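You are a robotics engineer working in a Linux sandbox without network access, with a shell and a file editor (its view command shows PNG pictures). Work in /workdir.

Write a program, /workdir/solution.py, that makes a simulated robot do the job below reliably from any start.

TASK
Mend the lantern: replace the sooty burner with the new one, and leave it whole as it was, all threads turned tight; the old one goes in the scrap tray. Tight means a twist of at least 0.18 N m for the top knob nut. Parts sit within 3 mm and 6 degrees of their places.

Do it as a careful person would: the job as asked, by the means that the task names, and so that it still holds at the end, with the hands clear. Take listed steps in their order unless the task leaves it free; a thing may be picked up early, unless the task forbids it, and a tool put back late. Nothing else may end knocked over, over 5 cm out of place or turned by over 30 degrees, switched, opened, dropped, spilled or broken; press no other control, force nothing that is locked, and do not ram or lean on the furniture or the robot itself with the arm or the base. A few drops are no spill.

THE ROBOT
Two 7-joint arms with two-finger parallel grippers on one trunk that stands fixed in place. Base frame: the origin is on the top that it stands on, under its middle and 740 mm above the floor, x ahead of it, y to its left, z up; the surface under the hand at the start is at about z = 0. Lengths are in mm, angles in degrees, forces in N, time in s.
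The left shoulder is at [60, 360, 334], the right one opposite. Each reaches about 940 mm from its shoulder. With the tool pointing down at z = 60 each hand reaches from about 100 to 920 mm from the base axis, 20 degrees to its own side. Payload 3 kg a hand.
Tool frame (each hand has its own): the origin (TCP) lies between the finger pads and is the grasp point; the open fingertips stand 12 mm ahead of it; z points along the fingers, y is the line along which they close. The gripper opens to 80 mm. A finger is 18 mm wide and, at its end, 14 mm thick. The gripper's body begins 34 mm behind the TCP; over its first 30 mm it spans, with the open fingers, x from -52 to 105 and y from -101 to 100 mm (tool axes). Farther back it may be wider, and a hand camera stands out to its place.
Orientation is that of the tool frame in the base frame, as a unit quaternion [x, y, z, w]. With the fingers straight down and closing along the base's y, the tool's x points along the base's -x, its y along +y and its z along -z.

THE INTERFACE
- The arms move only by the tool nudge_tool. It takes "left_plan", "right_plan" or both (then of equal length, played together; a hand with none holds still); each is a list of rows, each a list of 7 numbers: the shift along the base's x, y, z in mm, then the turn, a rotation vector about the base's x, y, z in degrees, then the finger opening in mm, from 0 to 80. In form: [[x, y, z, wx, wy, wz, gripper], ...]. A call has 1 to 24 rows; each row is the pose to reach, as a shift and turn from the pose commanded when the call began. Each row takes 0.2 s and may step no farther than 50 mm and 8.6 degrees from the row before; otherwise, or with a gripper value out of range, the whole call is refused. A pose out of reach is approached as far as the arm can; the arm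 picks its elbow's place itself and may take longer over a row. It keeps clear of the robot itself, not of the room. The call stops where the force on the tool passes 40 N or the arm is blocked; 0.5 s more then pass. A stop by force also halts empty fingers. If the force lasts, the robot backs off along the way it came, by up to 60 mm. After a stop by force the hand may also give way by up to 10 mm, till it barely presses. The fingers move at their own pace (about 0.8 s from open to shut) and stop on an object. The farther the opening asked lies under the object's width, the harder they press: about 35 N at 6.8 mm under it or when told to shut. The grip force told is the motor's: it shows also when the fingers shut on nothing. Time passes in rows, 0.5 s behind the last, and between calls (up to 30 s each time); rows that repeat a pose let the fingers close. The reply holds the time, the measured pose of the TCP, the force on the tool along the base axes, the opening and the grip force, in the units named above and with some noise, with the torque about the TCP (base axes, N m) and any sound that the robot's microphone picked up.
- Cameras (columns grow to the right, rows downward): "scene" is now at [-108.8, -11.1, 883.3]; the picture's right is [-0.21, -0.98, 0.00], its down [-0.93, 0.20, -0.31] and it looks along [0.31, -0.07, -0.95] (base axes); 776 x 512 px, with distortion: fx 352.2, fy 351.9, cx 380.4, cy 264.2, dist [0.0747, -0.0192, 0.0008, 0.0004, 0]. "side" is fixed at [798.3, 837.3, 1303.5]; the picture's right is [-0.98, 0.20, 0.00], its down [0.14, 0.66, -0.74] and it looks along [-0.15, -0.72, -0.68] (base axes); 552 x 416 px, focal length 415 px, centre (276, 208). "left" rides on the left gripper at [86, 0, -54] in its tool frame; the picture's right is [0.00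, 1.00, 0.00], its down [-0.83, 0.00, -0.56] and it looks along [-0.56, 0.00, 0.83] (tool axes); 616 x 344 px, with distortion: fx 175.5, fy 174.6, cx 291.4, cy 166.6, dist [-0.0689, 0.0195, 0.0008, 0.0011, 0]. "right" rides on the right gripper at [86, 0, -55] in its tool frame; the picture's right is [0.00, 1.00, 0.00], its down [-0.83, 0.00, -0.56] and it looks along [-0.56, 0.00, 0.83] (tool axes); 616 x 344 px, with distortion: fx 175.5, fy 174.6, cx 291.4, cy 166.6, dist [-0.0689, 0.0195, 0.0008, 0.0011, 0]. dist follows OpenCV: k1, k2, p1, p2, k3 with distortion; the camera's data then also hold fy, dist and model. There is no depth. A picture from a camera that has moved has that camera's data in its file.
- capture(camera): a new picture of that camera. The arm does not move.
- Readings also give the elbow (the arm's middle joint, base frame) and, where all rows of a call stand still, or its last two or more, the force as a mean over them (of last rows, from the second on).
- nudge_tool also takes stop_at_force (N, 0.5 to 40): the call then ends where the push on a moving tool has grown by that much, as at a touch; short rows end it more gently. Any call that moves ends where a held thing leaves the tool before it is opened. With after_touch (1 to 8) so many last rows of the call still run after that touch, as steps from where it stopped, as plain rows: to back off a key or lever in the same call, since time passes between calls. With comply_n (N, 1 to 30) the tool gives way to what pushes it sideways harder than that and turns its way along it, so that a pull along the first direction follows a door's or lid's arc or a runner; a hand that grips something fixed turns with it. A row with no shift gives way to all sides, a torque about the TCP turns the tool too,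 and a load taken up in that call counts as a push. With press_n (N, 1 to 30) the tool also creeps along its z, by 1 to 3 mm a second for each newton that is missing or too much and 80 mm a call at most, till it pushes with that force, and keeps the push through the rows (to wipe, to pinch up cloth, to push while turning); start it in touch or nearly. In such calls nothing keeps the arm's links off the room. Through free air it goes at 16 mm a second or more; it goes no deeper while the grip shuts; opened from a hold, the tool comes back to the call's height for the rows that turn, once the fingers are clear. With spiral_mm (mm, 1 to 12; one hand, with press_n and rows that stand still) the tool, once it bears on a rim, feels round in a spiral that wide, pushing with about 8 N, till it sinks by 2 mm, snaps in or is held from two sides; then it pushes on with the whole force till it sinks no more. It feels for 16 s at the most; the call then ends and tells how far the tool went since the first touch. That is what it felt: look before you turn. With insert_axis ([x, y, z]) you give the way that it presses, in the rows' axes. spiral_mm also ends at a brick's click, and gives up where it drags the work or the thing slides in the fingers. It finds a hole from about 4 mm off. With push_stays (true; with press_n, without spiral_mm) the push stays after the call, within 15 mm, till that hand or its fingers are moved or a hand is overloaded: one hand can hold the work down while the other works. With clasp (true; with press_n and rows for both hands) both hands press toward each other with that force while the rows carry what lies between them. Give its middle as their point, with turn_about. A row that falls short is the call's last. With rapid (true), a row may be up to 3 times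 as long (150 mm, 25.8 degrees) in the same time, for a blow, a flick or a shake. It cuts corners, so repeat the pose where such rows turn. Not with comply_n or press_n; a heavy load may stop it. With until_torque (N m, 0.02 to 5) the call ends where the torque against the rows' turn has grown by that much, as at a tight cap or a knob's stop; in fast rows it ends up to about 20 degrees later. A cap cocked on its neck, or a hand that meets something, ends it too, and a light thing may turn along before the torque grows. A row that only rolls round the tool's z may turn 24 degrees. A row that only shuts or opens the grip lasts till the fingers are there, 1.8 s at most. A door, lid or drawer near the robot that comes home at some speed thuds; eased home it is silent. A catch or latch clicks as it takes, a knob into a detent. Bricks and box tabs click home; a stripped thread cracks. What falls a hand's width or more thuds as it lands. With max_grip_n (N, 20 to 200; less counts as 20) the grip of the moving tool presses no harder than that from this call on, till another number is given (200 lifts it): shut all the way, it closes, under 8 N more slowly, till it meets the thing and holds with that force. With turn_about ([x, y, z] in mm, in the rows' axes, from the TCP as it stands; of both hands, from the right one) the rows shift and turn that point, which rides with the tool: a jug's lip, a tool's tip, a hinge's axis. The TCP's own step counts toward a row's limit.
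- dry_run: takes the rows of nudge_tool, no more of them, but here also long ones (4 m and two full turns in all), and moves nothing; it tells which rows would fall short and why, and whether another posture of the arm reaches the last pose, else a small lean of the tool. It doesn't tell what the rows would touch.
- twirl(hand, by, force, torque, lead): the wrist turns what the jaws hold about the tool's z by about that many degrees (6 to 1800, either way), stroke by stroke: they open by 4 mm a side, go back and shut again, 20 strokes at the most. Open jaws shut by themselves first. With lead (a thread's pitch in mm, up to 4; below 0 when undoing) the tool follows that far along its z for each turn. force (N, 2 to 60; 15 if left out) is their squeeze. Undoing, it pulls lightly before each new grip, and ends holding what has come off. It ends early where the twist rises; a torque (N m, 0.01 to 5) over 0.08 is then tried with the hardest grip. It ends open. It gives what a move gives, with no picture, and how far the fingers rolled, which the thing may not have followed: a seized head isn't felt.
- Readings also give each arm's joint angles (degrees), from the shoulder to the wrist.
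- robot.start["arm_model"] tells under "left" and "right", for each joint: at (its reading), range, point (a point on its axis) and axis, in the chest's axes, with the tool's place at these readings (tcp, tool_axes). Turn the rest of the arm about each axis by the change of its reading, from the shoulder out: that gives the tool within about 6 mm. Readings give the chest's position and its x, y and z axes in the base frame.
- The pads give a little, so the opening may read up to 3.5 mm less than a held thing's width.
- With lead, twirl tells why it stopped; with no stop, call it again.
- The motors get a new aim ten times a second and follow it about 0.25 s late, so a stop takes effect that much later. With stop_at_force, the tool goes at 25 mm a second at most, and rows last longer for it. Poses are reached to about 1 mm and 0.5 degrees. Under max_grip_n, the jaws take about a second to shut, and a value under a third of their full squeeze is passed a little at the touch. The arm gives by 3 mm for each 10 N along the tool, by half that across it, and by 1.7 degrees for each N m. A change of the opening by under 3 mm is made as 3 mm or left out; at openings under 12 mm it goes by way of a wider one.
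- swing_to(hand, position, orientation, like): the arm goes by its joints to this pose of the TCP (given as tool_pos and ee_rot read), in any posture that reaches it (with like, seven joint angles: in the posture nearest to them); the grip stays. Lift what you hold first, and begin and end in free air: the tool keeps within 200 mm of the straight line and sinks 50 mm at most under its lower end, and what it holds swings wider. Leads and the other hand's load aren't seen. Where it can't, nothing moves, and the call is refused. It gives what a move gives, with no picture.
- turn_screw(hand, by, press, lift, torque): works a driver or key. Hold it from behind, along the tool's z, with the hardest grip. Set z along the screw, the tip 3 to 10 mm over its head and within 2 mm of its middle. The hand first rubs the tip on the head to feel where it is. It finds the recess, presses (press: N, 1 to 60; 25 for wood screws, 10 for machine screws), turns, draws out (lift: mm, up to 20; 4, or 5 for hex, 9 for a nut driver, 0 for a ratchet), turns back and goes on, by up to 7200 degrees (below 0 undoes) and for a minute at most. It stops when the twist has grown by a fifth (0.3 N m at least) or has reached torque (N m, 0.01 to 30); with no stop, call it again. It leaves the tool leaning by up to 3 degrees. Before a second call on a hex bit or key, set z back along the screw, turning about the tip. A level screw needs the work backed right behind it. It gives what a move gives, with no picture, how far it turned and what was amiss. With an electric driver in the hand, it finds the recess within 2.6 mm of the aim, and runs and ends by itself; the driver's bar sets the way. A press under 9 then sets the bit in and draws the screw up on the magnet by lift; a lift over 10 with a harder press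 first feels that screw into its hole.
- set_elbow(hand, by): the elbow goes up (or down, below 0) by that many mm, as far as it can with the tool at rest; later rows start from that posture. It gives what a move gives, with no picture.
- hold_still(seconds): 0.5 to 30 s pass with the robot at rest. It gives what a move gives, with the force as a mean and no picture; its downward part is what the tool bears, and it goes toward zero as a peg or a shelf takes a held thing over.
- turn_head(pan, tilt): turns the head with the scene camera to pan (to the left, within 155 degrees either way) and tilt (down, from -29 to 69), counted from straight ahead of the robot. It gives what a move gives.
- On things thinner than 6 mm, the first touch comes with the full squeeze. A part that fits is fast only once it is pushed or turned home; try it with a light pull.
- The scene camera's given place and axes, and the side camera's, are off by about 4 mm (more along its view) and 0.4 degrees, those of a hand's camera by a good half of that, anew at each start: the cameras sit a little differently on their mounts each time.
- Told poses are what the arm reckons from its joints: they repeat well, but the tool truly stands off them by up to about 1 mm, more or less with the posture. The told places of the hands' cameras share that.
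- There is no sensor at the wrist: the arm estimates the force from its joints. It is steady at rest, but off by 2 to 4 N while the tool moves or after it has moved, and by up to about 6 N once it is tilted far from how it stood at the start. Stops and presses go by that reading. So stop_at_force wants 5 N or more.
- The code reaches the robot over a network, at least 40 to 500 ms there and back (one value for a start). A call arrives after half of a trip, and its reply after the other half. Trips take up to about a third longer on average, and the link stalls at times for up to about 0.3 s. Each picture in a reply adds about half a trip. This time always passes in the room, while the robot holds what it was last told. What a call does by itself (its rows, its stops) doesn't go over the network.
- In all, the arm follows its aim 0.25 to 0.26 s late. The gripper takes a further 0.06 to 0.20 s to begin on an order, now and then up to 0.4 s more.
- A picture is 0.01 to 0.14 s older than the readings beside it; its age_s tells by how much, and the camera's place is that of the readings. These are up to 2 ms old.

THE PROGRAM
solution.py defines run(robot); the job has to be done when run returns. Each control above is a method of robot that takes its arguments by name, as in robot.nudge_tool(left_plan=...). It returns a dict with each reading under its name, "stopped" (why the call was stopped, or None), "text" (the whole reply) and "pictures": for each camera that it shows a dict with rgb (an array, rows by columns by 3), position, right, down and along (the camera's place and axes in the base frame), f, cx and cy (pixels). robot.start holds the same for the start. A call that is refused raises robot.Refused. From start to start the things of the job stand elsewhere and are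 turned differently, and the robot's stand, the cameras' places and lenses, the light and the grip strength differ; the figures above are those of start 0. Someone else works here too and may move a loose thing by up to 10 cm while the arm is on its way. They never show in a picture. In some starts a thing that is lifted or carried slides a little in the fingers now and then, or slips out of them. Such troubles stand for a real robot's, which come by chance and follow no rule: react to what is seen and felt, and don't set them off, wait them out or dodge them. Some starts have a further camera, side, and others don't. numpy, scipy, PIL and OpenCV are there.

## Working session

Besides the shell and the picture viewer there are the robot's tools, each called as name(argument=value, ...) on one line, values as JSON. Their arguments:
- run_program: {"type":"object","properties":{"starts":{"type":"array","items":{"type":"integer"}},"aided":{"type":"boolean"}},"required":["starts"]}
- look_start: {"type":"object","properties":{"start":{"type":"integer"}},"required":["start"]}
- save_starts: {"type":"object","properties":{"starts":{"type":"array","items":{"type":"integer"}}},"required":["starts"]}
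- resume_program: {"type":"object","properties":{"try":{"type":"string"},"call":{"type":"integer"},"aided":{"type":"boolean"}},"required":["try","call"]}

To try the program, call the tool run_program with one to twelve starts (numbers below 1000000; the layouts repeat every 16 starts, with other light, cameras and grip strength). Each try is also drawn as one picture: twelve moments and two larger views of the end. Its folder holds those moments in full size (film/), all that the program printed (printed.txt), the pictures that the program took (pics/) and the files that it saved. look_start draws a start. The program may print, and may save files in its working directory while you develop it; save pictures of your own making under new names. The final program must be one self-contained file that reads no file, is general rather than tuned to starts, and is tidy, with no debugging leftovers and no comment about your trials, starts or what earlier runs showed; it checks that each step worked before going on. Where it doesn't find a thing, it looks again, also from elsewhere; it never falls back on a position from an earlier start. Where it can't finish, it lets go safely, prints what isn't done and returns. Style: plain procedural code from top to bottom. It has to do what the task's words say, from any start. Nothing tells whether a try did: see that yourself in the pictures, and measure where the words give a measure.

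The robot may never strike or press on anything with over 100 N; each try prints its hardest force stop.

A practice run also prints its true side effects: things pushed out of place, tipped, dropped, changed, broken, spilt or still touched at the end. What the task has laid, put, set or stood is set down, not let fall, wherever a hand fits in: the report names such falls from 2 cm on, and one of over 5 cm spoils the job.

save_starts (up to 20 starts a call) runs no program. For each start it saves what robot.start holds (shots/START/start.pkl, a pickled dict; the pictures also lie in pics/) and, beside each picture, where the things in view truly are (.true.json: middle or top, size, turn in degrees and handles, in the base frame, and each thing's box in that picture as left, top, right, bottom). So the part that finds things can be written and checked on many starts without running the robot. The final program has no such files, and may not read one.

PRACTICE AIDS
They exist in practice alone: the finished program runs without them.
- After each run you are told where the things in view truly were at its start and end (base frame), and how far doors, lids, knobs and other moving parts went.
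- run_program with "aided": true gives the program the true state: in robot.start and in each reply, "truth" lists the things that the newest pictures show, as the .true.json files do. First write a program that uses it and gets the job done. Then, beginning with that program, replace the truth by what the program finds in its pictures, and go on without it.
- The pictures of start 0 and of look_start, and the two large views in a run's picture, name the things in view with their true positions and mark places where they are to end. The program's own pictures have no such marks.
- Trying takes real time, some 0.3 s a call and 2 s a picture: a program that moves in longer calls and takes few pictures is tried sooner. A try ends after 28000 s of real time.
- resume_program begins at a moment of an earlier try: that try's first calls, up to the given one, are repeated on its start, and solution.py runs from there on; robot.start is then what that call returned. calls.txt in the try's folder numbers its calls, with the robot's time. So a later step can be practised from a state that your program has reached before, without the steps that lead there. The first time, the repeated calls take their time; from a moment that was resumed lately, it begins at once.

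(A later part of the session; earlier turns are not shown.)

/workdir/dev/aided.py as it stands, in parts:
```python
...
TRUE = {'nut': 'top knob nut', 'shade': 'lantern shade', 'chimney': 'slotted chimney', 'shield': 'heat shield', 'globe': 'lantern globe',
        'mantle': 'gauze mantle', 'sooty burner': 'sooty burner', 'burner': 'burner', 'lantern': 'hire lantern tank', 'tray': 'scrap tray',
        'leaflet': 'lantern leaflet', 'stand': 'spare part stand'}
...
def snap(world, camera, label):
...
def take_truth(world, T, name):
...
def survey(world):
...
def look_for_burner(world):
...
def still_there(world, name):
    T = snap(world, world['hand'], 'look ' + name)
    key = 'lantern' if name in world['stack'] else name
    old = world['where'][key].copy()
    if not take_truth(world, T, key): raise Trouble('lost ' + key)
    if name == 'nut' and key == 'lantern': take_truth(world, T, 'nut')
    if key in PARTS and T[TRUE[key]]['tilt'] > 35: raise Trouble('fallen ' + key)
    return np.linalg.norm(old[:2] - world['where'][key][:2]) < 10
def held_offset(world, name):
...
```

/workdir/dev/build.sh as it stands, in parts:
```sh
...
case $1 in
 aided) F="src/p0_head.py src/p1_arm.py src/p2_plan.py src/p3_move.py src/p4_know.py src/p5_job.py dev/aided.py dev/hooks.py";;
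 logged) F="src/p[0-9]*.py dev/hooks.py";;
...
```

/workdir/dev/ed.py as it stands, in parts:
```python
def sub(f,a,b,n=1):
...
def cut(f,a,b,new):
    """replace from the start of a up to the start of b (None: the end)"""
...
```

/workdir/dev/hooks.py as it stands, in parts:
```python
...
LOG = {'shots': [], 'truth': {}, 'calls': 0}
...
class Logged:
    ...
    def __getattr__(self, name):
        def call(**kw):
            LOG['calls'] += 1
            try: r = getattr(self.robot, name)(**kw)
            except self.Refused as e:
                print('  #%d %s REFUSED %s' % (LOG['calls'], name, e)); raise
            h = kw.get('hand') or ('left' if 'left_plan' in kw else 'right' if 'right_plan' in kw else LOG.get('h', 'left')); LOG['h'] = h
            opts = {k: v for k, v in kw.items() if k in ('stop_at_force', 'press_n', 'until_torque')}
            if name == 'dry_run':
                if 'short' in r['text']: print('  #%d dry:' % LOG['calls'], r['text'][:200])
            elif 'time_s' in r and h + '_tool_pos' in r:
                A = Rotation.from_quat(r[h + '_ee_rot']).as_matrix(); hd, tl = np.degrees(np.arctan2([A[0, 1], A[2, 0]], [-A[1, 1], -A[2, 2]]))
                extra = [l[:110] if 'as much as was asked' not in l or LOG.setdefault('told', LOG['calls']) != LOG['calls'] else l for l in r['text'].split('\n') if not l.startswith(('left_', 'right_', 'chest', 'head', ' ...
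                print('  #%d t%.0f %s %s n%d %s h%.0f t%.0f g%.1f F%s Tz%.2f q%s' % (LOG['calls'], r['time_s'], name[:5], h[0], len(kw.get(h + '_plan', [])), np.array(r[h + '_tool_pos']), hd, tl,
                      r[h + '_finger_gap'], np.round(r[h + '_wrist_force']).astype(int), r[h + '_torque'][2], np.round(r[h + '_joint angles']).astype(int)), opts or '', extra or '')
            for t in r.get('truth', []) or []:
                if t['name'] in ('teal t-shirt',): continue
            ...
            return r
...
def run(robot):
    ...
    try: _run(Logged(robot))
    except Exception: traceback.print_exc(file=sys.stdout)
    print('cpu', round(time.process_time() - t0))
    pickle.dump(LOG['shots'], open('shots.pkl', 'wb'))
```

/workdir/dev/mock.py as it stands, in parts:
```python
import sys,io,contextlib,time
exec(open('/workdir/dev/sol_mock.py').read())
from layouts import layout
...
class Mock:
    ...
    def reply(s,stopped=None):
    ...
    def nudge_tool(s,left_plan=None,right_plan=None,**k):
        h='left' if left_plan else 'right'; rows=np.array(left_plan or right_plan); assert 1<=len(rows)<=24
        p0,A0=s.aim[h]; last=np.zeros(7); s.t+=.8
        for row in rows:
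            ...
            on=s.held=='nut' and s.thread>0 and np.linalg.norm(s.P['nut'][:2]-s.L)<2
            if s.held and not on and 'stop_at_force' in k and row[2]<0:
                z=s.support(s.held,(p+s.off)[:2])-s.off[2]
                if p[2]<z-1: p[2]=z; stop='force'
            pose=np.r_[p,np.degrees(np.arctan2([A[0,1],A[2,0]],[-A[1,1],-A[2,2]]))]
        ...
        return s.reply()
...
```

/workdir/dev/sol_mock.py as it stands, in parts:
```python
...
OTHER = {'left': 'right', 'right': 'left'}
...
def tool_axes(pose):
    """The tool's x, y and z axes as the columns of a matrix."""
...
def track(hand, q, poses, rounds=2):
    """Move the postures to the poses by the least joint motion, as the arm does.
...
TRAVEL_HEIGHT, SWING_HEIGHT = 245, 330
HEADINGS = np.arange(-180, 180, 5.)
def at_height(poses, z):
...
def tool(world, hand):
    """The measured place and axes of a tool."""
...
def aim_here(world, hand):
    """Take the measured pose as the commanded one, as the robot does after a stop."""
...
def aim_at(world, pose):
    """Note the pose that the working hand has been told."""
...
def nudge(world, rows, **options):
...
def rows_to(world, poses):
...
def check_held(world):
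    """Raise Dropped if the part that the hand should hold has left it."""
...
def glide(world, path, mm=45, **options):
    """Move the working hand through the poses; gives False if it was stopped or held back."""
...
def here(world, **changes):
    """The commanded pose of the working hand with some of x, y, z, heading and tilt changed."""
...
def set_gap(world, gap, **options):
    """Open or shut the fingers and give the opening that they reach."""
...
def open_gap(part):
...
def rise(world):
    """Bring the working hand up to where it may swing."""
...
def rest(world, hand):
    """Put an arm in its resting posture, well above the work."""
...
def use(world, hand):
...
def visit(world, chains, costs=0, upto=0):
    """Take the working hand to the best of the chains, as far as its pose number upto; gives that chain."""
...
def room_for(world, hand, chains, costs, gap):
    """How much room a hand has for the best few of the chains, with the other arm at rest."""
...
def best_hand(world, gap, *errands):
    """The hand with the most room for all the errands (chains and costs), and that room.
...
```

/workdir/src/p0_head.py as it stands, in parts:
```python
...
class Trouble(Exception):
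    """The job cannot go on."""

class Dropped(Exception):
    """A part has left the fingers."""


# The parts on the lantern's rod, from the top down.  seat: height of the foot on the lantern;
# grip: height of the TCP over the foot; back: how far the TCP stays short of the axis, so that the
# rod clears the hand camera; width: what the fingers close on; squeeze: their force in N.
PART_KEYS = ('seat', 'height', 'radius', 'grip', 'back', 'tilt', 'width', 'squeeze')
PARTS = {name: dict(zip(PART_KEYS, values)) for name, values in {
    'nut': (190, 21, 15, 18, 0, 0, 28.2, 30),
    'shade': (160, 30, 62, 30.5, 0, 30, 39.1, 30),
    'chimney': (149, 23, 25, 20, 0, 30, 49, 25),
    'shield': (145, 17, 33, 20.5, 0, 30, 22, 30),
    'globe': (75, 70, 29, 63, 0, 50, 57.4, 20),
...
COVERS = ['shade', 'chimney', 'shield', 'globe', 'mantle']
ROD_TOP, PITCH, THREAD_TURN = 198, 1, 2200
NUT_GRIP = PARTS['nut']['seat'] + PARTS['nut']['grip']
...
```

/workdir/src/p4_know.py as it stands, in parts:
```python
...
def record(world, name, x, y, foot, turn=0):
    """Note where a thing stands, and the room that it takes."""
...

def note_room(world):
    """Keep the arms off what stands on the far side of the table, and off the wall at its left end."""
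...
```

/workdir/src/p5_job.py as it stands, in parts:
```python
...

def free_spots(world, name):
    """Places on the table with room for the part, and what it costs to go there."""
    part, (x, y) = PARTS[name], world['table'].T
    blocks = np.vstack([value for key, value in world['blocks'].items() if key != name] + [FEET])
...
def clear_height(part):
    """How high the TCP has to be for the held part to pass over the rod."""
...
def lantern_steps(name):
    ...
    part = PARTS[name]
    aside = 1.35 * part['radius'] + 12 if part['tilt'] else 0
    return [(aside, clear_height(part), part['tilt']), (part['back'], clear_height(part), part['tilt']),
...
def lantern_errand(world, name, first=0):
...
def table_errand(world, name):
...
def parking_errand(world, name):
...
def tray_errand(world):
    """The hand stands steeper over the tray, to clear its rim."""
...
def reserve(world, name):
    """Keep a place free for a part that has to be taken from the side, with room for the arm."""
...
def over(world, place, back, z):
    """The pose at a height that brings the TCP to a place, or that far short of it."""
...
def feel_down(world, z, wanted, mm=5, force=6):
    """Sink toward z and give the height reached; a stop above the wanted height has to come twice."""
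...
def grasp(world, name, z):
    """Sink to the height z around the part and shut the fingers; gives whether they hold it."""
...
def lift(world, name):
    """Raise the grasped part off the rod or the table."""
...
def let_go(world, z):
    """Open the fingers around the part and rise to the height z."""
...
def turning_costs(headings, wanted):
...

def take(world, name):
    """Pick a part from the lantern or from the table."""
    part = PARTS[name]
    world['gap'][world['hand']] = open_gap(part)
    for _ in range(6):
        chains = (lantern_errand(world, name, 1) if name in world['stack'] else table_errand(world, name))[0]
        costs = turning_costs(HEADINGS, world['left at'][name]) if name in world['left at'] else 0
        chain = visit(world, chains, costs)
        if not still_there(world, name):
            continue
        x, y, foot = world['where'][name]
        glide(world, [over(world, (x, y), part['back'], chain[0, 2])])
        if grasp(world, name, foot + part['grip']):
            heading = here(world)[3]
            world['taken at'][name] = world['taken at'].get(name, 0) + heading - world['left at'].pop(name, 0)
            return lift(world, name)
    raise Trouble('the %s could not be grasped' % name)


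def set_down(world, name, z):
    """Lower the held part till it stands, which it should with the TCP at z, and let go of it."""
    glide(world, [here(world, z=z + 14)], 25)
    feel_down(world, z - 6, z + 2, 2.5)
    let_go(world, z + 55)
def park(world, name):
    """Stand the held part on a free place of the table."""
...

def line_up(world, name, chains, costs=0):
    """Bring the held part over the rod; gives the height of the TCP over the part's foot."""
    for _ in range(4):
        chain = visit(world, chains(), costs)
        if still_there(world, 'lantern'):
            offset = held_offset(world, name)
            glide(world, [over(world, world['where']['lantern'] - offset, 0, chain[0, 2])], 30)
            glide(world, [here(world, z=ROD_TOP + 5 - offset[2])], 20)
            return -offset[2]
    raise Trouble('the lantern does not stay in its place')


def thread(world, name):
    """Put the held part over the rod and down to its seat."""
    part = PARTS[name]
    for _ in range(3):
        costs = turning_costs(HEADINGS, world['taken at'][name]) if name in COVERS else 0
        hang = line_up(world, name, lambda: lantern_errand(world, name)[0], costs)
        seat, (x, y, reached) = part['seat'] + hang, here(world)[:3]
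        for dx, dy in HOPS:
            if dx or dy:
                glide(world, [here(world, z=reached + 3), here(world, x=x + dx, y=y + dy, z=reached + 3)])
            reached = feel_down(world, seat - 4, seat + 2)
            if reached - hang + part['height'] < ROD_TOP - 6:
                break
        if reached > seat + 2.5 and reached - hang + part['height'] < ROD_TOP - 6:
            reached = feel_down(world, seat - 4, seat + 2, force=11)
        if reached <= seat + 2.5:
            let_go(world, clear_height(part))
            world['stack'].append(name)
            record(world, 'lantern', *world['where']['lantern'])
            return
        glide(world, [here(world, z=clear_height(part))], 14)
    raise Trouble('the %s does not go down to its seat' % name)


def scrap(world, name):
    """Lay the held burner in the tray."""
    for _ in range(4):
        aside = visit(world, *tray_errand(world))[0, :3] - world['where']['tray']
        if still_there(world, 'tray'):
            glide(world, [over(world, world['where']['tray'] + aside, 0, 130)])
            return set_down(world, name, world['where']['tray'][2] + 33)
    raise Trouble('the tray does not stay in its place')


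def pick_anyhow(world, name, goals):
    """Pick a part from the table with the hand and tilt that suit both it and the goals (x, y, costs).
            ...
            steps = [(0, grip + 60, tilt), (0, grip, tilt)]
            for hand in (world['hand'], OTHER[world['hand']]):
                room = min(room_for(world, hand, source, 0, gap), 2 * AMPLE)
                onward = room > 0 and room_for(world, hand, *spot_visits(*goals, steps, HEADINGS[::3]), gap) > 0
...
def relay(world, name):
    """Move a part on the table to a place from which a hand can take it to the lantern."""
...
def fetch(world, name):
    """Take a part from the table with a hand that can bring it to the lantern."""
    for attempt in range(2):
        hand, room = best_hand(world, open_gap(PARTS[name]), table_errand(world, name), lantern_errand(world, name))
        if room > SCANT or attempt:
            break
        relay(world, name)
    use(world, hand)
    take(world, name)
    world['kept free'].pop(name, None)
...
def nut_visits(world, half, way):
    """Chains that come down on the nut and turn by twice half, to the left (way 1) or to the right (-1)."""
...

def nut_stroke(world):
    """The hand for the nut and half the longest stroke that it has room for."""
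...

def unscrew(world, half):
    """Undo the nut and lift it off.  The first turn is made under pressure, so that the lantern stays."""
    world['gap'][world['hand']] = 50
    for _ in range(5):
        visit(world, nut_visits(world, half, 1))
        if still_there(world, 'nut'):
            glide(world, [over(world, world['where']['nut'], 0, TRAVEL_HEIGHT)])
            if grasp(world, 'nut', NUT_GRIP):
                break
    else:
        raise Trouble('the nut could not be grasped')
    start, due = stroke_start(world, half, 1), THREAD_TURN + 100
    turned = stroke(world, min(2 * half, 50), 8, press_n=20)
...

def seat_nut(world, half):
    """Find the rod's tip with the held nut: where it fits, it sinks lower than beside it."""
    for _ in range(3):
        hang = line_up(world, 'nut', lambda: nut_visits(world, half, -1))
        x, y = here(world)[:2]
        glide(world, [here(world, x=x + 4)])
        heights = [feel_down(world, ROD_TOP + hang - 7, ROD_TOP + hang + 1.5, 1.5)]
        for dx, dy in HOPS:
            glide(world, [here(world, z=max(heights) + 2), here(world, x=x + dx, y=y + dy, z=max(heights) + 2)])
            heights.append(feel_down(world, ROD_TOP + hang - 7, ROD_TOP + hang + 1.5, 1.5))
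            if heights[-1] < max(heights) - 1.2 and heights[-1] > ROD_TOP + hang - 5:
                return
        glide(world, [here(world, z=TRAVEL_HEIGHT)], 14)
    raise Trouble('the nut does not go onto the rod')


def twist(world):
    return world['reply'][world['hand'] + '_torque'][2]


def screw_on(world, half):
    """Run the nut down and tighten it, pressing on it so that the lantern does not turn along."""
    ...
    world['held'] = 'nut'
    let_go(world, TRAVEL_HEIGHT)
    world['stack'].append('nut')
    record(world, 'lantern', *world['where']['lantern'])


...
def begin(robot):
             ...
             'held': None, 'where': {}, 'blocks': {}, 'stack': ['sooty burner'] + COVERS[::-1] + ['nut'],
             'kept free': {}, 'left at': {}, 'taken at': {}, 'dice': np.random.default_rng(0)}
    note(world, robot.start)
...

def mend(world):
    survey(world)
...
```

```bash
cd /workdir; grep -h -n "40 N\|passed" runs/022_start*/printed.txt | cut -c1-330 | head -12; tail -25 runs/023_start7/printed.txt | cut -c1-330
```

```text
484:  #489 t765 nudge l n5 [ 125.2 -194.2  208.3] h-180 t30 g36.7 F[ 1  2 -1] Tz0.12 q[ 86  15 -11 118  37  61  53] {'stop_at_force': 6} ['stops so far: 1, the hardest at 40 N', 'stopped in row 3 (left hand): the force on the tool passed its limit at 40 N (the readings are from after the ']
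485:  #490 t766 nudge l n5 [ 125.3 -194.6  208. ] h-180 t30 g36.7 F[0 3 0] Tz0.16 q[ 86  16 -10 118  37  61  53] {'stop_at_force': 6} ['stops so far: 1, the hardest at 40 N', 'stopped in row 2 (left hand): the force on the tool changed by as much as was asked; the commanded pose now li']
486:  #491 t768 nudge l n3 [ 125.9 -194.4  211.1] h-180 t30 g36.7 F[-1  3  0] Tz0.13 q[ 85  15 -10 118  37  61  53]  ['stops so far: 1, the hardest at 40 N']
487:  #492 t769 nudge l n5 [ 126.6 -195.   208.2] h-180 t30 g36.7 F[0 4 1] Tz0.19 q[ 85  16 -10 118  37  61  53] {'stop_at_force': 6} ['stops so far: 1, the hardest at 40 N', 'stopped in row 3 (left hand): the force on the tool changed by as much as was asked; the commanded pose now li']
488:  #493 t770 nudge l n5 [ 126.6 -194.6  208. ] h-180 t30 g36.7 F[-1  4  0] Tz0.18 q[ 85  16 -10 118  37  61  53] {'stop_at_force': 6} ['stops so far: 1, the hardest at 40 N', 'stopped in row 2 (left hand): the force on the tool changed by as much as was asked; the commanded pose now li']
489:  #494 t771 nudge l n3 [ 129.  -194.2  211.2] h-180 t30 g36.7 F[-3  1  0] Tz0.09 q[ 85  15 -10 118  36  61  53]  ['stops so far: 1, the hardest at 40 N']
490:  #495 t773 nudge l n5 [ 128.  -193.7  208.1] h-180 t30 g36.7 F[-3  1  0] Tz0.19 q[ 84  16 -10 118  37  61  52] {'stop_at_force': 6} ['stops so far: 1, the hardest at 40 N', 'stopped in row 3 (left hand): the force on the tool changed by as much as was asked; the commanded pose now li']
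491:  #496 t774 nudge l n5 [ 128.5 -194.6  208.2] h-180 t30 g36.7 F[-4  2  0] Tz0.19 q[ 84  16 -10 118  37  61  53] {'stop_at_force': 6} ['stops so far: 1, the hardest at 40 N', 'stopped in row 2 (left hand): the force on the tool changed by as much as was asked; the commanded pose now li']
492:  #497 t775 nudge l n3 [ 130.4 -191.5  211.2] h-180 t30 g36.7 F[-4 -1  0] Tz0.15 q[ 84  15 -10 118  36  61  53]  ['stops so far: 1, the hardest at 40 N']
496:  #498 t776 nudge l n5 [ 129.1 -191.8  208.2] h-180 t30 g36.7 F[-4 -2  1] Tz0.19 q[ 84  15 -10 118  37  61  52] {'stop_at_force': 6} ['stops so far: 1, the hardest at 40 N', 'stopped in row 3 (left hand): the force on the tool changed by as much as was asked; the commanded pose now li']
497:  #499 t778 nudge l n5 [ 129.1 -192.   208.2] h180 t30 g36.7 F[-4 -1  1] Tz0.20 q[ 84  15  -9 118  37  61  52] {'stop_at_force': 6} ['stops so far: 1, the hardest at 40 N', 'stopped in row 2 (left hand): the force on the tool changed by as much as was asked; the commanded pose now li']
498:  #500 t779 nudge l n3 [ 129.5 -190.1  211.5] h-180 t30 g36.7 F[-3 -3 -2] Tz0.11 q[ 84  15  -9 118  36  61  53]  ['stops so far: 1, the hardest at 40 N']
  #63 t316 nudge r n24 [205.   42.1 208.4] h-35 t30 g39.4 F[0 4 5] Tz0.13 q[ 32  -3  48 141 -30  58 -46]  
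  #64 t317 nudge r n1 [205.1  42.6 208.3] h-35 t30 g39.4 F[0 3 2] Tz0.10 q[ 32  -3  48 141 -30  58 -46]  
  #65 t318 nudge r n9 [205.1  43.  208.2] h-35 t30 g39.4 F[-1  1  2] Tz0.10 q[ 32  -3  48 141 -30  58 -46] {'stop_at_force': 6} ['stopped in row 3 (right hand): the force on the tool changed by as much as was asked; the commanded pose now l']
  #66 t323 nudge r n24 [205.1  42.8 208.2] h-35 t30 g39.4 F[0 4 5] Tz0.09 q[ 32  -3  48 141 -30  58 -46]  
  #67 t324 nudge r n1 [205.3  42.4 208. ] h-35 t30 g39.4 F[-1  3  2] Tz0.06 q[ 32  -3  48 141 -30  58 -46]  
  #68 t325 nudge r n9 [205.4  42.8 207.9] h-35 t30 g39.4 F[-2  1  2] Tz0.10 q[ 32  -3  48 141 -30  58 -46] {'stop_at_force': 6} ['stopped in row 3 (right hand): the force on the tool changed by as much as was asked; the commanded pose now l']
   result 207.9 ([205.0, 43.0, 99.0], -129.0, 0)
  #70 t326 nudge r n4 [205.3  42.1 228.1] h-35 t30 g39.4 F[-1  1  1] Tz0.13 q[ 32  -6  47 140 -27  60 -49]  
>> B -0.7 -0.7
  #71 t328 nudge r n3 [204.1  42.6 221.7] h-35 t30 g39.4 F[0 0 2] Tz0.21 q[ 32  -5  48 141 -28  59 -48]  
  #72 t330 nudge r n14 [204.4  43.  208.1] h-35 t30 g39.4 F[-2  1  3] Tz0.13 q[ 32  -3  48 141 -30  58 -46] {'stop_at_force': 6} ['stopped in row 8 (right hand): the force on the tool changed by as much as was asked; the commanded pose now l']
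  #73 t335 nudge r n24 [204.2  42.9 208.1] h-35 t30 g39.4 F[-1  3  5] Tz0.15 q[ 32  -3  48 141 -30  58 -46]  
  #74 t336 nudge r n1 [204.2  42.9 208.1] h-35 t30 g39.4 F[-2  4  1] Tz0.12 q[ 32  -3  48 141 -30  58 -46]  
  #75 t337 nudge r n9 [204.2  43.  208.1] h-35 t30 g39.4 F[-2  1  3] Tz0.16 q[ 32  -3  48 141 -30  58 -46] {'stop_at_force': 6} ['stopped in row 2 (right hand): the force on the tool changed by as much as was asked; the commanded pose now l']
  #76 t342 nudge r n24 [204.1  42.9 208.1] h-35 t30 g39.4 F[0 4 5] Tz0.03 q[ 32  -3  48 141 -30  58 -46]  
  #77 t343 nudge r n1 [204.2  42.9 208.1] h-35 t30 g39.4 F[-1  2  3] Tz0.03 q[ 32  -3  48 141 -30  58 -46]  
  #78 t344 nudge r n9 [204.2  43.  208.1] h-35 t30 g39.4 F[-1  2  2] Tz0.02 q[ 32  -3  48 141 -30  58 -46] {'stop_at_force': 6} ['stopped in row 3 (right hand): the force on the tool changed by as much as was asked; the commanded pose now l']
  #79 t350 nudge r n24 [204.1  42.9 208.1] h-35 t31 g39.4 F[1 4 5] Tz-0.07 q[ 32  -3  48 141 -30  59 -46]  
  #80 t351 nudge r n1 [204.2  43.  208.1] h-35 t30 g39.4 F[0 3 2] Tz-0.07 q[ 32  -3  48 141 -30  59 -46]  
  #81 t352 nudge r n9 [204.1  43.  208.1] h-35 t31 g39.4 F[-1  2  3] Tz-0.07 q[ 32  -3  48 141 -30  59 -46] {'stop_at_force': 6} ['stopped in row 2 (right hand): the force on the tool changed by as much as was asked; the commanded pose now l']
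  #82 t357 nudge r n24 [204.1  42.9 208.1] h-35 t31 g39.4 F[0 4 6] Tz-0.07 q[ 32  -3  48 141 -30  59 -46]  
  #83 t358 nudge r n1 [204.1  42.9 208.1] h-35 t31 g39.4 F[0 3 2] Tz-0.07 q[ 32  -3  48 141 -30  59 -46]  
  #84 t359 nudge r n9 [204.1  43.  208.1] h-35 t31 g39.4 F[1 1 3] Tz-0.05 q[ 32  -3  48 141 -30  59 -46] {'stop_at_force': 6} ['stopped in row 3 (right hand): the force on the tool changed by as much as was asked; the commanded pose now l']
   result 208.1 ([205.0, 43.0, 99.0], -129.0, 0)
  #86 t361 nudge r n4 [204.5  42.6 228.2] h-35 t31 g39.4 F[-1  2  2] Tz0.01 q[ 32  -6  47 140 -27  60 -49]  
```

```bash
cd /workdir; grep -h -B1 "passed its limit" runs/02[12]_start*/printed.txt | cut -c1-200 | head -30; grep -n "dropped\|left the tool" -B4 -A4 runs/022_start1/printed.txt | cut -c1-260 | tail -30; sed -n 1,22p runs/023_start7/printed.txt | cut -c1-420
```

```text
      TRUTH slotted chimney [ 129. -195.  161.] -> [ 125. -194.  161.] tilt 0 yaw -60.0
  #489 t765 nudge l n5 [ 125.2 -194.2  208.3] h-180 t30 g36.7 F[ 1  2 -1] Tz0.12 q[ 86  15 -11 118  37  61  53] {'stop_at_force': 6} ['stops so far: 1, the hardest at 40 N', 'stopped in row 3 (left ha
--
  #98 t185 nudge r n2 [ 39.6 139.4  45.4] h-150 t30 g39.4 F[-1  2  3] Tz0.02 q[ 47  38  38 124   2  44  51]  
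  #99 t187 nudge r n8 [ 40.2 139.4  31.2] h-150 t30 g39.4 F[-1  0  2] Tz-0.07 q[ 48  40  37 123   1  43  51] {'stop_at_force': 6} ['stops so far: 1, the hardest at 40 N', 'stopped in row 7 (right hand
107-  #110 t209 nudge l n1 [ 164.1 -170.7  245.2] h165 t30 g72.8 F[1 1 2] Tz0.07 q[  9  32  69 114  -3  68  65]  
108-  #111 t210 nudge l n2 [ 164.5 -171.1  196.9] h165 t30 g72.8 F[2 0 2] Tz-0.09 q[ 13  36  64 116  -6  62  65]  
109-  #112 t211 nudge l n6 [ 164.  -171.1  169. ] h165 t30 g72.8 F[2 0 1] Tz0.03 q[ 15  38  61 117  -8  60  65] {'stop_at_force': 6} 
110-  #113 t213 nudge l n1 [ 164.  -171.2  169. ] h165 t30 g47.4 F[2 0 1] Tz0.02 q[ 15  38  61 117  -8  59  65]  
111:  #114 t215 nudge l n6 [ 164.5 -170.8  246. ] h165 t30 g40.9 F[1 2 4] Tz-0.14 q[ 10  32  68 114  -3  68  65]  ['stopped in row 6 (left hand): the held thing left the tool; the commanded pose is now the measured one']
112-Not done: Dropped('chimney')
113-cpu 12
>> A 0 0
  #1 t179 nudge r n2 [204.5  43.1 222.7] h-35 t30 g39.4 F[1 1 2] Tz-0.09 q[ 31  -6  49 141 -27  59 -49]  
  #2 t181 nudge r n14 [204.9  43.3 208. ] h-35 t30 g39.4 F[0 1 3] Tz0.03 q[ 30  -3  49 141 -30  58 -46] {'stop_at_force': 6} ["stopped in row 8 (right hand): the force on the tool changed by as much as was asked; the commanded pose now lies on the row's line, as far along as the tool got"]
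  #3 t186 nudge r n2 [205.1  43.7 191.2] h-35 t30 g39.4 F[-2  1  2] Tz0.06 q[ 30   0  49 141 -33  57 -43] {'press_n': 5} ['the right tool went since the first touch: [0.3, 0.6, -17.0]', 'stopped in row 2 (right hand): it sank and bears again, or is held from two sides; the commanded pose is now t']
     ['the right tool went since the first touch: [0.3, 0.6, -17.0]', 'stopped in row 2 (right hand): it sank and bears again, or is held from two sides; the commanded pose is now the measured one']
   result 191.2 ([205.0, 44.0, 99.0], -129.0, 0)
  #5 t188 nudge r n6 [205.1  43.6 228.2] h-35 t30 g39.4 F[-2 -1  1] Tz0.21 q[ 31  -6  49 140 -26  60 -50]  
>> A 1.5 0
  #6 t189 nudge r n3 [206.4  43.7 222. ] h-35 t30 g39.4 F[0 0 1] Tz0.20 q[ 30  -5  49 140 -28  59 -49]  
  #7 t190 nudge r n14 [206.7  43.9 217.2] h-35 t30 g39.4 F[-2  0  2] Tz0.22 q[ 30  -4  49 140 -28  59 -48] {'stop_at_force': 6} ['stopped in row 4 (right hand): the force on the tool changed by as much as was asked; the commanded pose now l']
  #8 t195 nudge r n2 [205.5  43.4 208.1] h-35 t30 g39.4 F[0 1 1] Tz0.09 q[ 30  -3  49 141 -30  58 -46] {'press_n': 5} ['the right tool went since the first touch: [-1.4, -0.4, -9.0]', 'stopped in row 2 (right hand): it sank and bears again, or is held from two sides; the commanded pose is now t']
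     ['the right tool went since the first touch: [-1.4, -0.4, -9.0]', 'stopped in row 2 (right hand): it sank and bears again, or is held from two sides; the commanded pose is now the measured one']
  #9 t200 nudge r n2 [204.7  43.9 191.1] h-35 t30 g39.4 F[-1  0  3] Tz0.09 q[ 30   0  49 141 -33  57 -43] {'press_n': 5} ['the right tool went since the first touch: [-0.8, 0.2, -17.0]', 'stopped in row 2 (right hand): it sank and bears again, or is held from two sides; the commanded pose is now t']
     ['the right tool went since the first touch: [-0.8, 0.2, -17.0]', 'stopped in row 2 (right hand): it sank and bears again, or is held from two sides; the commanded pose is now the measured one']
   result 191.1 ([205.0, 44.0, 99.0], -129.0, 0)
  #11 t202 nudge r n6 [204.8  44.  227.8] h-35 t30 g39.4 F[-2  0  2] Tz0.14 q[ 31  -6  49 140 -26  60 -50]  
>> A -1 1.5
  #12 t203 nudge r n3 [203.8  45.7 221.6] h-35 t30 g39.4 F[-2  0  2] Tz0.18 q[ 31  -5  49 140 -28  60 -48]  
  #13 t205 nudge r n14 [204.3  45.3 208.1] h-35 t30 g39.4 F[-1 -1  4] Tz0.16 q[ 31  -2  49 140 -30  59 -46] {'stop_at_force': 6} ['stopped in row 8 (right hand): the force on the tool changed by as much as was asked; the commanded pose now l']
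  #14 t210 nudge r n2 [204.3  44.8 191.4] h-35 t30 g39.4 F[ 2 -1  2] Tz0.26 q[ 30   1  49 141 -33  58 -43] {'press_n': 5} ['the right tool went since the first touch: [0.1, -0.6, -16.7]', 'stopped in row 2 (right hand): it sank and bears again, or is held from two sides; the commanded pose is now t']
     ['the right tool went since the first touch: [0.1, -0.6, -16.7]', 'stopped in row 2 (right hand): it sank and bears again, or is held from two sides; the commanded pose is now the measured one']
   result 191.4 ([205.0, 43.0, 99.0], -129.0, 0)
```

```bash
cd /workdir; cp -r src src_v1; cat > /tmp/e.py <<'P'
import sys; sys.path.insert(0,'/workdir/dev')
from ed import *
sub('src/p0_head.py','''class Dropped(Exception):
    """A part has left the fingers."""
''','''class Dropped(Exception):
    """A part has left the fingers."""


class Moved(Exception):
    """A thing is not where it was, so the step has to be planned anew."""
''')
sub('src/p0_head.py',"ROD_TOP, PITCH","WHOLE = ['burner'] + COVERS[::-1] + ['nut']\nROD_TOP, PITCH")
J='src/p5_job.py'
cut(J,'HOPS = ','\n\ndef free_spots','')
sub(J,"aside = 1.35 * part['radius'] + 12 if part['tilt'] else 0","aside = max(46, 1.35 * part['radius'] + 12) if part['tilt'] else 0")
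cut(J,'def take(world','def set_down','''def take(world, name):
    """Pick a part from the lantern or from the table."""
    part = PARTS[name]
    world['gap'][world['hand']] = open_gap(part)
    chains = (lantern_errand(world, name, 1) if name in world['stack'] else table_errand(world, name))[0]
    chain = visit(world, chains, turning_costs(HEADINGS, world['left at'][name]) if name in world['left at'] else 0)
    if not still_there(world, name):
        raise Moved(name)
    x, y, foot = world['where'][name]
    glide(world, [over(world, (x, y), part['back'], chain[0, 2])])
    if not grasp(world, name, foot + part['grip']):
        raise Moved(name)
    world['taken at'][name] = world['taken at'].get(name, 0) + here(world)[3] - world['left at'].pop(name, 0)
    lift(world, name)


''')
sub(J,"""    glide(world, [here(world, z=z + 14)], 25)
    feel_down(world, z - 6, z + 2, 2.5)""","""    glide(world, [here(world, z=z + 10)], 25)
    feel_down(world, z - 6, z + 2, 1.5)""")
cut(J,'def line_up','def scrap','''def line_up(world, name, chains, costs=0):
    """Bring the held part over the rod; gives the height of the TCP over the part's foot."""
    chain = visit(world, chains, costs)
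    if not still_there(world, 'lantern'):
        raise Moved('lantern')
    offset = held_offset(world, name)
    glide(world, [over(world, world['where']['lantern'] - offset, 0, chain[0, 2])], 30)
    glide(world, [here(world, z=ROD_TOP + 5 - offset[2])], 20)
    return -offset[2]


def feel_for_hole(world, mm):
    """Let the hand feel round in a spiral till the held part slips down the rod; gives the height reached."""
    nudge(world, rows_to(world, np.array([here(world)] * 2)), press_n=5, spiral_mm=mm, insert_axis=[0, 0, -1])
    aim_here(world, world['hand'])
    check_held(world)
    return here(world)[2]


def thread(world, name):
    """Put the held part over the rod and down to its seat.  It may catch at the tip and at the foot of the thread."""
    part = PARTS[name]
    costs = turning_costs(HEADINGS, world['taken at'][name]) if name in COVERS else 0
    hang = line_up(world, name, lantern_errand(world, name)[0], costs)
    seat, reached = part['seat'] + hang, here(world)[2]
    for _ in range(6):
        for z, mm in ((ROD_TOP - 14 + hang, 2), (seat + 6, 5), (seat - 4, 1.5)):
            if reached > z + 1.5:
                reached = feel_down(world, z, np.inf, mm)
            if reached > z + 1.5:
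                break
        if reached > seat + 2.5:
            reached = feel_for_hole(world, 3 if reached - hang + part['height'] > ROD_TOP - 1 else 1.5)
        if reached <= seat + 2.5:
            let_go(world, clear_height(part))
            return put_on(world, name)
    glide(world, [here(world, z=clear_height(part))], 14)
    raise Moved('rod')


''')
cut(J,'def scrap','def pick_anyhow','''def scrap(world, name):
    """Lay the held burner in the tray."""
    aside = visit(world, *tray_errand(world))[0, :3] - world['where']['tray']
    if not still_there(world, 'tray'):
        raise Moved('tray')
    glide(world, [over(world, world['where']['tray'] + aside, 0, 130)])
    set_down(world, name, world['where']['tray'][2] + 33)
    world['scrapped'] = in_tray(world, name)


''')
cut(J,'def seat_nut','def twist','''def seat_nut(world, half):
    """Find the rod's tip with the held nut: where it fits, it sinks 2 mm lower than beside it."""
    hang = line_up(world, 'nut', nut_visits(world, half, -1))
    aim, axes = here(world), tool_axes(here(world))
    glide(world, [aim + [*(4 * axes[:, 1]), 0, 0]])
    rim = feel_down(world, ROD_TOP + hang - 7, ROD_TOP + hang + 1.5, 1.5)
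    for k in range(36 if rim > ROD_TOP + hang - 5 else 0):
        hop = aim + [*(np.sqrt(k) * axes[:, :2] @ [0.62 * np.cos(2.4 * k), 0.45 * np.sin(2.4 * k)]), 0, 0]
        poses = [here(world, z=rim + 2.5)] + [at_height(hop, rim + dz) for dz in (2.5, 2.5, 0.5, -1, -2.5)]
        nudge(world, rows_to(world, np.array(poses)))
        aim_at(world, poses[-1])
        check_held(world)
        if tool(world, world['hand'])[0][2] < rim - 1.2:
            return
    glide(world, [here(world, z=TRAVEL_HEIGHT)], 14)
    raise Moved('rod')


''')
sub(J,"""    let_go(world, TRAVEL_HEIGHT)
    world['stack'].append('nut')
    record(world, 'lantern', *world['where']['lantern'])
""","""    let_go(world, TRAVEL_HEIGHT)
    put_on(world, 'nut')
""")
cut(J,'def unscrew',"    start, due =",'''def unscrew(world, half):
    """Undo the nut and lift it off.  The first turn is made under pressure, so that the lantern stays."""
    world['gap'][world['hand']] = 50
    visit(world, nut_visits(world, half, 1))
    if not still_there(world, 'nut'):
        raise Moved('lantern')
    glide(world, [over(world, world['where']['nut'], 0, TRAVEL_HEIGHT)])
    if not grasp(world, 'nut', NUT_GRIP):
        raise Moved('nut')
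''')
sub(J,"'kept free': {},","'scrapped': False, 'kept free': {},")
cut(J,'def mend','def run','''def prepare(world):
    """Find the things, bring the new burner within reach and keep room for the parts that need most."""
    survey(world)
    for hand in ('right', 'left'):
        rest(world, hand)
    look_for_burner(world)
    relay(world, 'burner')
    for name in ('mantle', 'globe'):
        reserve(dict(world, hand='left'), name)


def pick_next(world):
    """Take the part whose turn it is."""
    stack = world['stack']
    if 'sooty burner' not in stack:
        if world['scrapped']:
            return fetch(world, WHOLE[len(stack)])
        return pick_anyhow(world, 'sooty burner', [[value] for value in (*world['where']['tray'][:2], 0)])
    name = stack[-1]
    if name == 'nut':
        hand, half = nut_stroke(world, ('left', 'right'))
        use(world, hand)
        return unscrew(world, half)
    onward = tray_errand(world) if name == 'sooty burner' else parking_errand(world, name)
    use(world, best_hand(world, open_gap(PARTS[name]), lantern_errand(world, name), onward)[0])
    take(world, name)


def place_held(world):
    """Put the held part where it belongs at this stage."""
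    name = world['held']
    if name == 'sooty burner':
        scrap(world, name)
    elif not world['scrapped'] or name != WHOLE[len(world['stack'])]:
        park(world, name)
    elif name == 'nut':
        screw_on(world, nut_stroke(world, [world['hand']])[1])
    else:
        thread(world, name)


def mend(world):
    prepare(world)
    setbacks = 0
    while world['stack'] != WHOLE:
        try:
            if world['held']:
                place_held(world)
            else:
                pick_next(world)
        except (Moved, Dropped) as setback:
            setbacks += 1
            if setbacks > 20:
                raise Trouble('there were too many setbacks')
            if isinstance(setback, Dropped):
                find_dropped(world, str(setback))
    rise(world)


''')
sub(J,'def nut_stroke(world):','def nut_stroke(world, hands):')
sub(J,"""        for hand in (world['hand'], OTHER[world['hand']]):
            options.append((room_for(world, hand, nut_visits""","""        for hand in hands:
            options.append((room_for(world, hand, nut_visits""")
sub(J,"""    for attempt in range(2):
        hand, room = best_hand(world, open_gap(PARTS[name]), table_errand(world, name), lantern_errand(world, name))
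""","""    for attempt in range(2):
        hand, room = best_hand(world, open_gap(PARTS[name]), table_errand(world, name), lantern_errand(world, name))
        if name == 'nut':
            turner = nut_stroke(world, ('left', 'right'))[0]
            if room_for(world, turner, *table_errand(world, name), open_gap(PARTS[name])) > 0:
                hand = turner
""")
sub('src/p4_know.py','def note_room','''def put_on(world, name):
    world['stack'].append(name)
    record(world, 'lantern', *world['where']['lantern'])


def note_room''')
open('/workdir/dev/aided.py','a').write('''def in_tray(world, name):
    t = snap(world, world['hand'], 'in tray')[TRUE[name]]; print('      in tray', t['centre'], t['tilt']); return True
def find_dropped(world, name):
    print('DROPPED', name, here(world))
    world['gap'][world['hand']] = open_gap(PARTS[name]); set_gap(world, open_gap(PARTS[name]))
    T = snap(world, world['hand'], 'dropped ' + name); glide(world, [here(world, z=max(here(world)[2], TRAVEL_HEIGHT))], 25)
    T.update(snap(world, world['hand'], 'dropped high ' + name)); T.update(snap(world, 'scene', 'dropped scene ' + name))
    t = T.get(TRUE[name]); print('DROPPED is', t)
    if t is None: raise Trouble('lost')
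    if np.linalg.norm(np.array(t['centre'][:2]) - world['where']['lantern'][:2]) < 5:
        if abs(t['foot_top_z'][0] - PARTS[name]['seat']) > 3 and name != 'nut': raise Trouble('caught on the rod')
        world['left at'].pop(name, 0); world['taken at'].pop(name, 0) if not world['scrapped'] else 0
        if name == 'nut' and world['scrapped']: raise Trouble('nut on the rod')
        return put_on(world, name)
    if t['tilt'] > 35: raise Trouble('fallen')
    take_truth(world, T, name)
_put_on = put_on
def put_on(world, name):
    _put_on(world, name); snap(world, world['hand'], 'after ' + name)
    if name == 'nut': snap(world, 'scene', 'end')
''')
sub('dev/aided.py',"    return np.linalg.norm(old[:2] - world['where'][key][:2]) < 10","    if np.linalg.norm(old[:2] - world['where'][key][:2]) >= 10: print('MOVED', key, old, world['where'][key]); snap(world, 'scene', 'moved ' + key)\n    return np.linalg.norm(old[:2] - world['where'][key][:2]) < 10")
sub('dev/hooks.py',"if l][",'XX') if 0 else None
sub('dev/hooks.py',"not l.startswith(('left_',","not l.startswith(('stops so far', 'left_',")
sub('dev/hooks.py',"extra = [l[:110] if 'as much as was asked' not in l or LOG.setdefault('told', LOG['calls']) != LOG['calls'] else l for l in","extra = ['touch' if 'as much as was asked' in l else l[:110] for l in")
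sub('dev/hooks.py',"if k in ('stop_at_force', 'press_n', 'until_torque')}","if k in ('press_n', 'until_torque', 'spiral_mm')}")
sub('dev/hooks.py',"    print('cpu', round(time.process_time() - t0))\n","    print('cpu', round(time.process_time() - t0))\n")
sub('dev/mock.py',"        p0,A0=s.aim[h]; last","""        if 'spiral_mm' in k:
            d=s.L-s.P[s.held][:2]; p=s.aim[h][0]+[*d,0]; p[2]=PARTS[s.held]['seat']-s.off[2]; A=s.aim[h][1]
            pose=np.r_[p,np.degrees(np.arctan2([A[0,1],A[2,0]],[-A[1,1],-A[2,2]]))]
            s.q[h]=track(h,s.q[h][None],pose[None],12)[0][0]; s.aim[h]=(p,A); s.P[s.held]=p+s.off; s.t+=5; return s.reply('sank')
        p0,A0=s.aim[h]; last""")
sub('dev/mock.py',"if s.held and not on and 'stop_at_force' in k and row[2]<0:","if s.held and not on and ('stop_at_force' in k or s.held=='nut') and d[2]<0:")
sub('dev/mock.py',"if p[2]<z-1: p[2]=z; stop='force'","if p[2]<z-(1 if 'stop_at_force' in k else 0): p[2]=z; stop='force' if 'stop_at_force' in k else None")
P
python3 /tmp/e.py && dev/build.sh aided dev/sol_mock.py && cd dev && (OMP_NUM_THREADS=1 python3 mock.py 0 0 1 2 3 & OMP_NUM_THREADS=1 python3 mock.py 0 4 5 6 7; wait)
```

```text
1238 dev/sol_mock.py
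0 t 853 calls 506 swings 56 rests 5 worst (-4, 'q4:-4', 160) cpu 33 [] 
4 t 782 calls 428 swings 58 rests 7 worst (-16, 'mast5z359r22:-16', 302) cpu 37 [] 
1 t 669 calls 383 swings 39 rests 7 worst (-2, 'q4:-2', 197) cpu 25 [] 
5 t 685 calls 389 swings 58 rests 9 worst (-7, 'other5-2:-7', 82) cpu 41 ["Not done: Trouble('the arm found no clear way')"] > take nut
2 t 701 calls 422 swings 29 rests 3 worst (1, 'self8-2:1', 22) cpu 25 [] 
6 t 852 calls 558 swings 19 rests 3 worst (4, 'leaflet8:4', 355) cpu 28 [] 
3 t 639 calls 374 swings 32 rests 3 worst (-2, 'self8-2:-2', 21) cpu 29 [] 
7 t 647 calls 372 swings 30 rests 6 worst (0, 'q4:0', 182) cpu 30 [] 
```

```bash
cd /workdir; grep -n "^>" /tmp/mock5.txt | tr '\n' ' '; tail -22 /tmp/mock5.txt | cut -c1-150; grep -A12 "> park nut" /tmp/mock5.txt | cut -c1-150; cat dev/d1.py dev/why.py
```

```text
2:> rest right 5:> rest left 14:> relay burner 27:> reserve mantle 28:> reserve globe 29:> rest right 34:> unscrew 87 76:> park nut 88:> rest left 92:> take shade 103:> park shade 115:> rest right 119:> take chimney 129:> park chimney 138:> take shield 146:> park shield 157:> take globe 166:> park globe 175:> take mantle 183:> park mantle 195:> rest left 200:> take sooty burner 211:> scrap sooty burner 221:> take burner 230:> thread burner 245:> rest right 250:> take mantle 261:> thread mantle 277:> take globe 287:> thread globe 300:> take shield 309:> thread shield 324:> take chimney 332:> thread chimney 345:> rest left 349:> take shade 359:> thread shade 372:> relay nut 387:> rest right 410:> take nut   #369 t648 swing l n0 [361.6 -69.6 983.8] h140 t-62 g73.0 F[0 0 0] Tz0.00 q[-15   1  71  45   1  66  39]  
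  #370 t652 swing l n0 [ 457.7 -227.8  733.3] h-158 t14 g73.0 F[0 0 0] Tz0.00 q[21 23 46 51  5 68 74]  
  #371 t655 swing l n0 [ 280. -400.  330.] h-140 t25 g73.0 F[0 0 0] Tz0.00 q[ 57  46  21  57   9  70 108]  
  #373 t658 nudge l n7 [ 280. -400.   78.] h-135 t25 g52.2 F[0 0 0] Tz0.00 q[ 58  60  19  69  10  43 104]  
  #374 t658 captu l n0 [ 280. -400.   78.] h-135 t25 g52.2 F[0 0 0] Tz0.00 q[ 58  60  19  69  10  43 104]  
  #375 t660 nudge l n2 [ 280. -400.   42.] h-135 t25 g52.2 F[0 0 0] Tz0.00 q[ 58  65  19  67  10  41 103]  
  #376 t661 nudge l n5 [ 280. -400.   18.] h-135 t25 g52.2 F[0 0 0] Tz0.00 q[ 59  68  19  64  10  40 103]  
  #377 t662 nudge l n1 [ 280. -400.   18.] h-135 t25 g28.2 F[0 0 0] Tz0.00 q[ 59  68  19  64  10  40 103]  
  #378 t664 nudge l n3 [ 280. -400.   58.] h-135 t25 g28.2 F[0 0 0] Tz0.00 q[ 58  63  19  68  10  42 104]  
  #379 t666 nudge l n9 [ 280. -330.  330.] h-155 t25 g28.2 F[0 0 0] Tz0.00 q[48 35 25 75 12 71 91]  
  #380 t670 swing l n0 [ 220. -260.  330.] h-165 t25 g28.2 F[0 0 0] Tz0.00 q[73 18 -5 96 28 71 73]  
  #381 t673 swing l n0 [ 200. -240.  330.] h-165 t25 g28.2 F[0 0 0] Tz0.00 q[101  16 -35 102  36  72  69]  
  #383 t676 nudge l n7 [ 200. -240.   78.] h-165 t25 g28.2 F[0 0 0] Tz0.00 q[ 96  38 -26 107  55  53  49]  
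  #384 t677 nudge l n2 [ 200. -240.   28.] h-165 t25 g28.2 F[0 0 0] Tz0.00 q[ 94  44 -23 105  59  51  46]  
  #385 t679 nudge l n11 [ 200. -240.   18.] h-165 t25 g28.2 F[0 0 0] Tz0.00 q[ 93  46 -23 104  59  50  45]  
  #386 t680 nudge l n1 [ 200. -240.   18.] h-165 t25 g52.2 F[0 0 0] Tz0.00 q[ 93  46 -23 104  59  50  45]  
  #387 t682 nudge l n3 [ 200. -240.   73.] h-165 t25 g52.2 F[0 0 0] Tz0.00 q[ 95  39 -26 107  55  53  49]  
  #388 t682 captu l n0 [ 200. -240.   73.] h-165 t25 g52.2 F[0 0 0] Tz0.00 q[ 95  39 -26 107  55  53  49]  
> take nut
  #389 t685 nudge l n7 [ 200. -240.  330.] h-165 t25 g52.2 F[0 0 0] Tz0.00 q[102  16 -35 102  36  72  69]  
Not done: Trouble('the arm found no clear way')
cpu 40
> park nut
  #71 t152 nudge l n3 [  81. -149.  330.] h137 t-0 g28.2 F[0 0 0] Tz0.00 q[  4  63 107 121 -58  89  86]  
  #72 t155 swing l n0 [ 286.  -296.8  480.3] h110 t-22 g28.2 F[0 0 0] Tz0.00 q[ 11  53  98  85 -66  81  32]  
  #73 t159 swing l n0 [ 260. -380.  330.] h0 t0 g28.2 F[0 0 0] Tz0.00 q[ 49  68  80  43 -68 100 -88]  
  #75 t161 nudge l n7 [ 260. -380.   73.] h0 t0 g28.2 F[0 0 0] Tz0.00 q[ 41  84  72  60 -76  78 -82]  
  #76 t162 captu l n0 [ 260. -380.   73.] h0 t0 g28.2 F[0 0 0] Tz0.00 q[ 41  84  72  60 -76  78 -82]  
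      held nut [  0.   -0.  -18.1] tilt 0
  #77 t163 nudge l n2 [ 260.  -380.    28.1] h0 t0 g28.2 F[0 0 0] Tz0.00 q[ 42  88  70  58 -77  75 -82]  
  #78 t166 nudge l n11 [ 260.  -380.    18.1] h-0 t0 g28.2 F[0 0 0] Tz0.00 q[ 43  89  70  57 -78  74 -82]  
  #79 t167 nudge l n1 [ 260.  -380.    18.1] h-0 t-0 g52.2 F[0 0 0] Tz0.00 q[ 43  89  70  57 -78  74 -82]  
  #80 t168 nudge l n3 [ 260.  -380.    73.1] h0 t0 g52.2 F[0 0 0] Tz0.00 q[ 41  84  72  60 -76  78 -82]  
  #81 t168 captu l n0 [ 260.  -380.    73.1] h0 t0 g52.2 F[0 0 0] Tz0.00 q[ 41  84  72  60 -76  78 -82]  
> rest left
exec(open('mock.py').read().split("if __name__")[0])
m=Mock(int(sys.argv[1]),int(sys.argv[2])); _v=visit; last={}
def visit(world,chains,*a,**k):
    last['c']=chains; return _v(world,chains,*a,**k)
buf=io.StringIO()
with contextlib.redirect_stdout(buf): run(m)
print('\n'.join(l[:150] for l in buf.getvalue().split('\n')[-12:]))
w=LOG['world']; c=last['c']; h=w['hand']; print({k:v.round() for k,v in w['where'].items()},h,w['held'],len(c)); gap,load=load_of(w)
if len(c):
  P=c[::max(1,len(c)//90),-1]; Q=postures(h,P); s=np.minimum(slack(w,h,Q,gap,load),track(h,Q,np.repeat(P,11,0),1)[1])
  for k in np.argsort(-s)[:4]: print(h,int(s[k]),P[k//11],Q[k].round(),why(w,h,Q[k],gap))
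  r=high_postures(w,h,c,np.zeros(len(c)),gap,load); print(r[1].round(),r[0][:3].round())
def why(world,hand,q,gap=80):
    q=q[None]; centres,radii,link=arm_balls(hand,q,gap); c=centres[0]; tcp=link_frames(hand,q)[1][0,8]; out=[]
    o,orad,ol=arm_balls(OTHER[hand],world['joints'][OTHER[hand]][None]); o=o[0]; outer=link>=3
    D=distances(c[outer],o)-orad-24-radii[outer,None]; i,j=np.unravel_index(D.argmin(),D.shape); out.append((D.min(),f'other{link[outer][i]}-{ol[j]}'))
    D=distances(c[outer],MAST[:,:3])-MAST[:,3]-18-radii[outer,None]; i,j=np.unravel_index(D.argmin(),D.shape); out.append((D.min(),f'mast{link[outer][i]}z{MAST[j,2]:.0f}r{MAST[j,3]:.0f}'))
    D=distances(c[link>=6],c[link<=2])-radii[link<=2]-radii[link>=6,None]-24; i,j=np.unravel_index(D.argmin(),D.shape); out.append((D.min(),f'self{link[link>=6][i]}-{link[link<=2][j]}'))
    m=np.minimum(q[0]-LOWEST,HIGHEST-q[0])-5; out.append((m.min(),f'q{m.argmin()+1}'))
    B=np.vstack(list(world['blocks'].values())); N=[k for k,v in world['blocks'].items() for _ in v]; hd=np.hypot(*(tcp[:2]-B[:,:2]).T)<12
    D=block_distances(c[outer],B)-(radii+np.where(link==8,5,14))[outer,None]; D=np.where(hd&(link==8)[outer,None],99,D); i,j=np.unravel_index(D.argmin(),D.shape); out.append((D.min(),f'{N[j]}{link[outer][i]}'))
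    arm=outer&(link<8); out.append(((c[arm,2]-radii[arm]-14).min(),'table'))
    out.append(((c[outer,0]-radii[outer]+330).min(),'back'))
    return ' '.join('%s:%.0f'%(n,v) for v,n in sorted(out)[:3])
```

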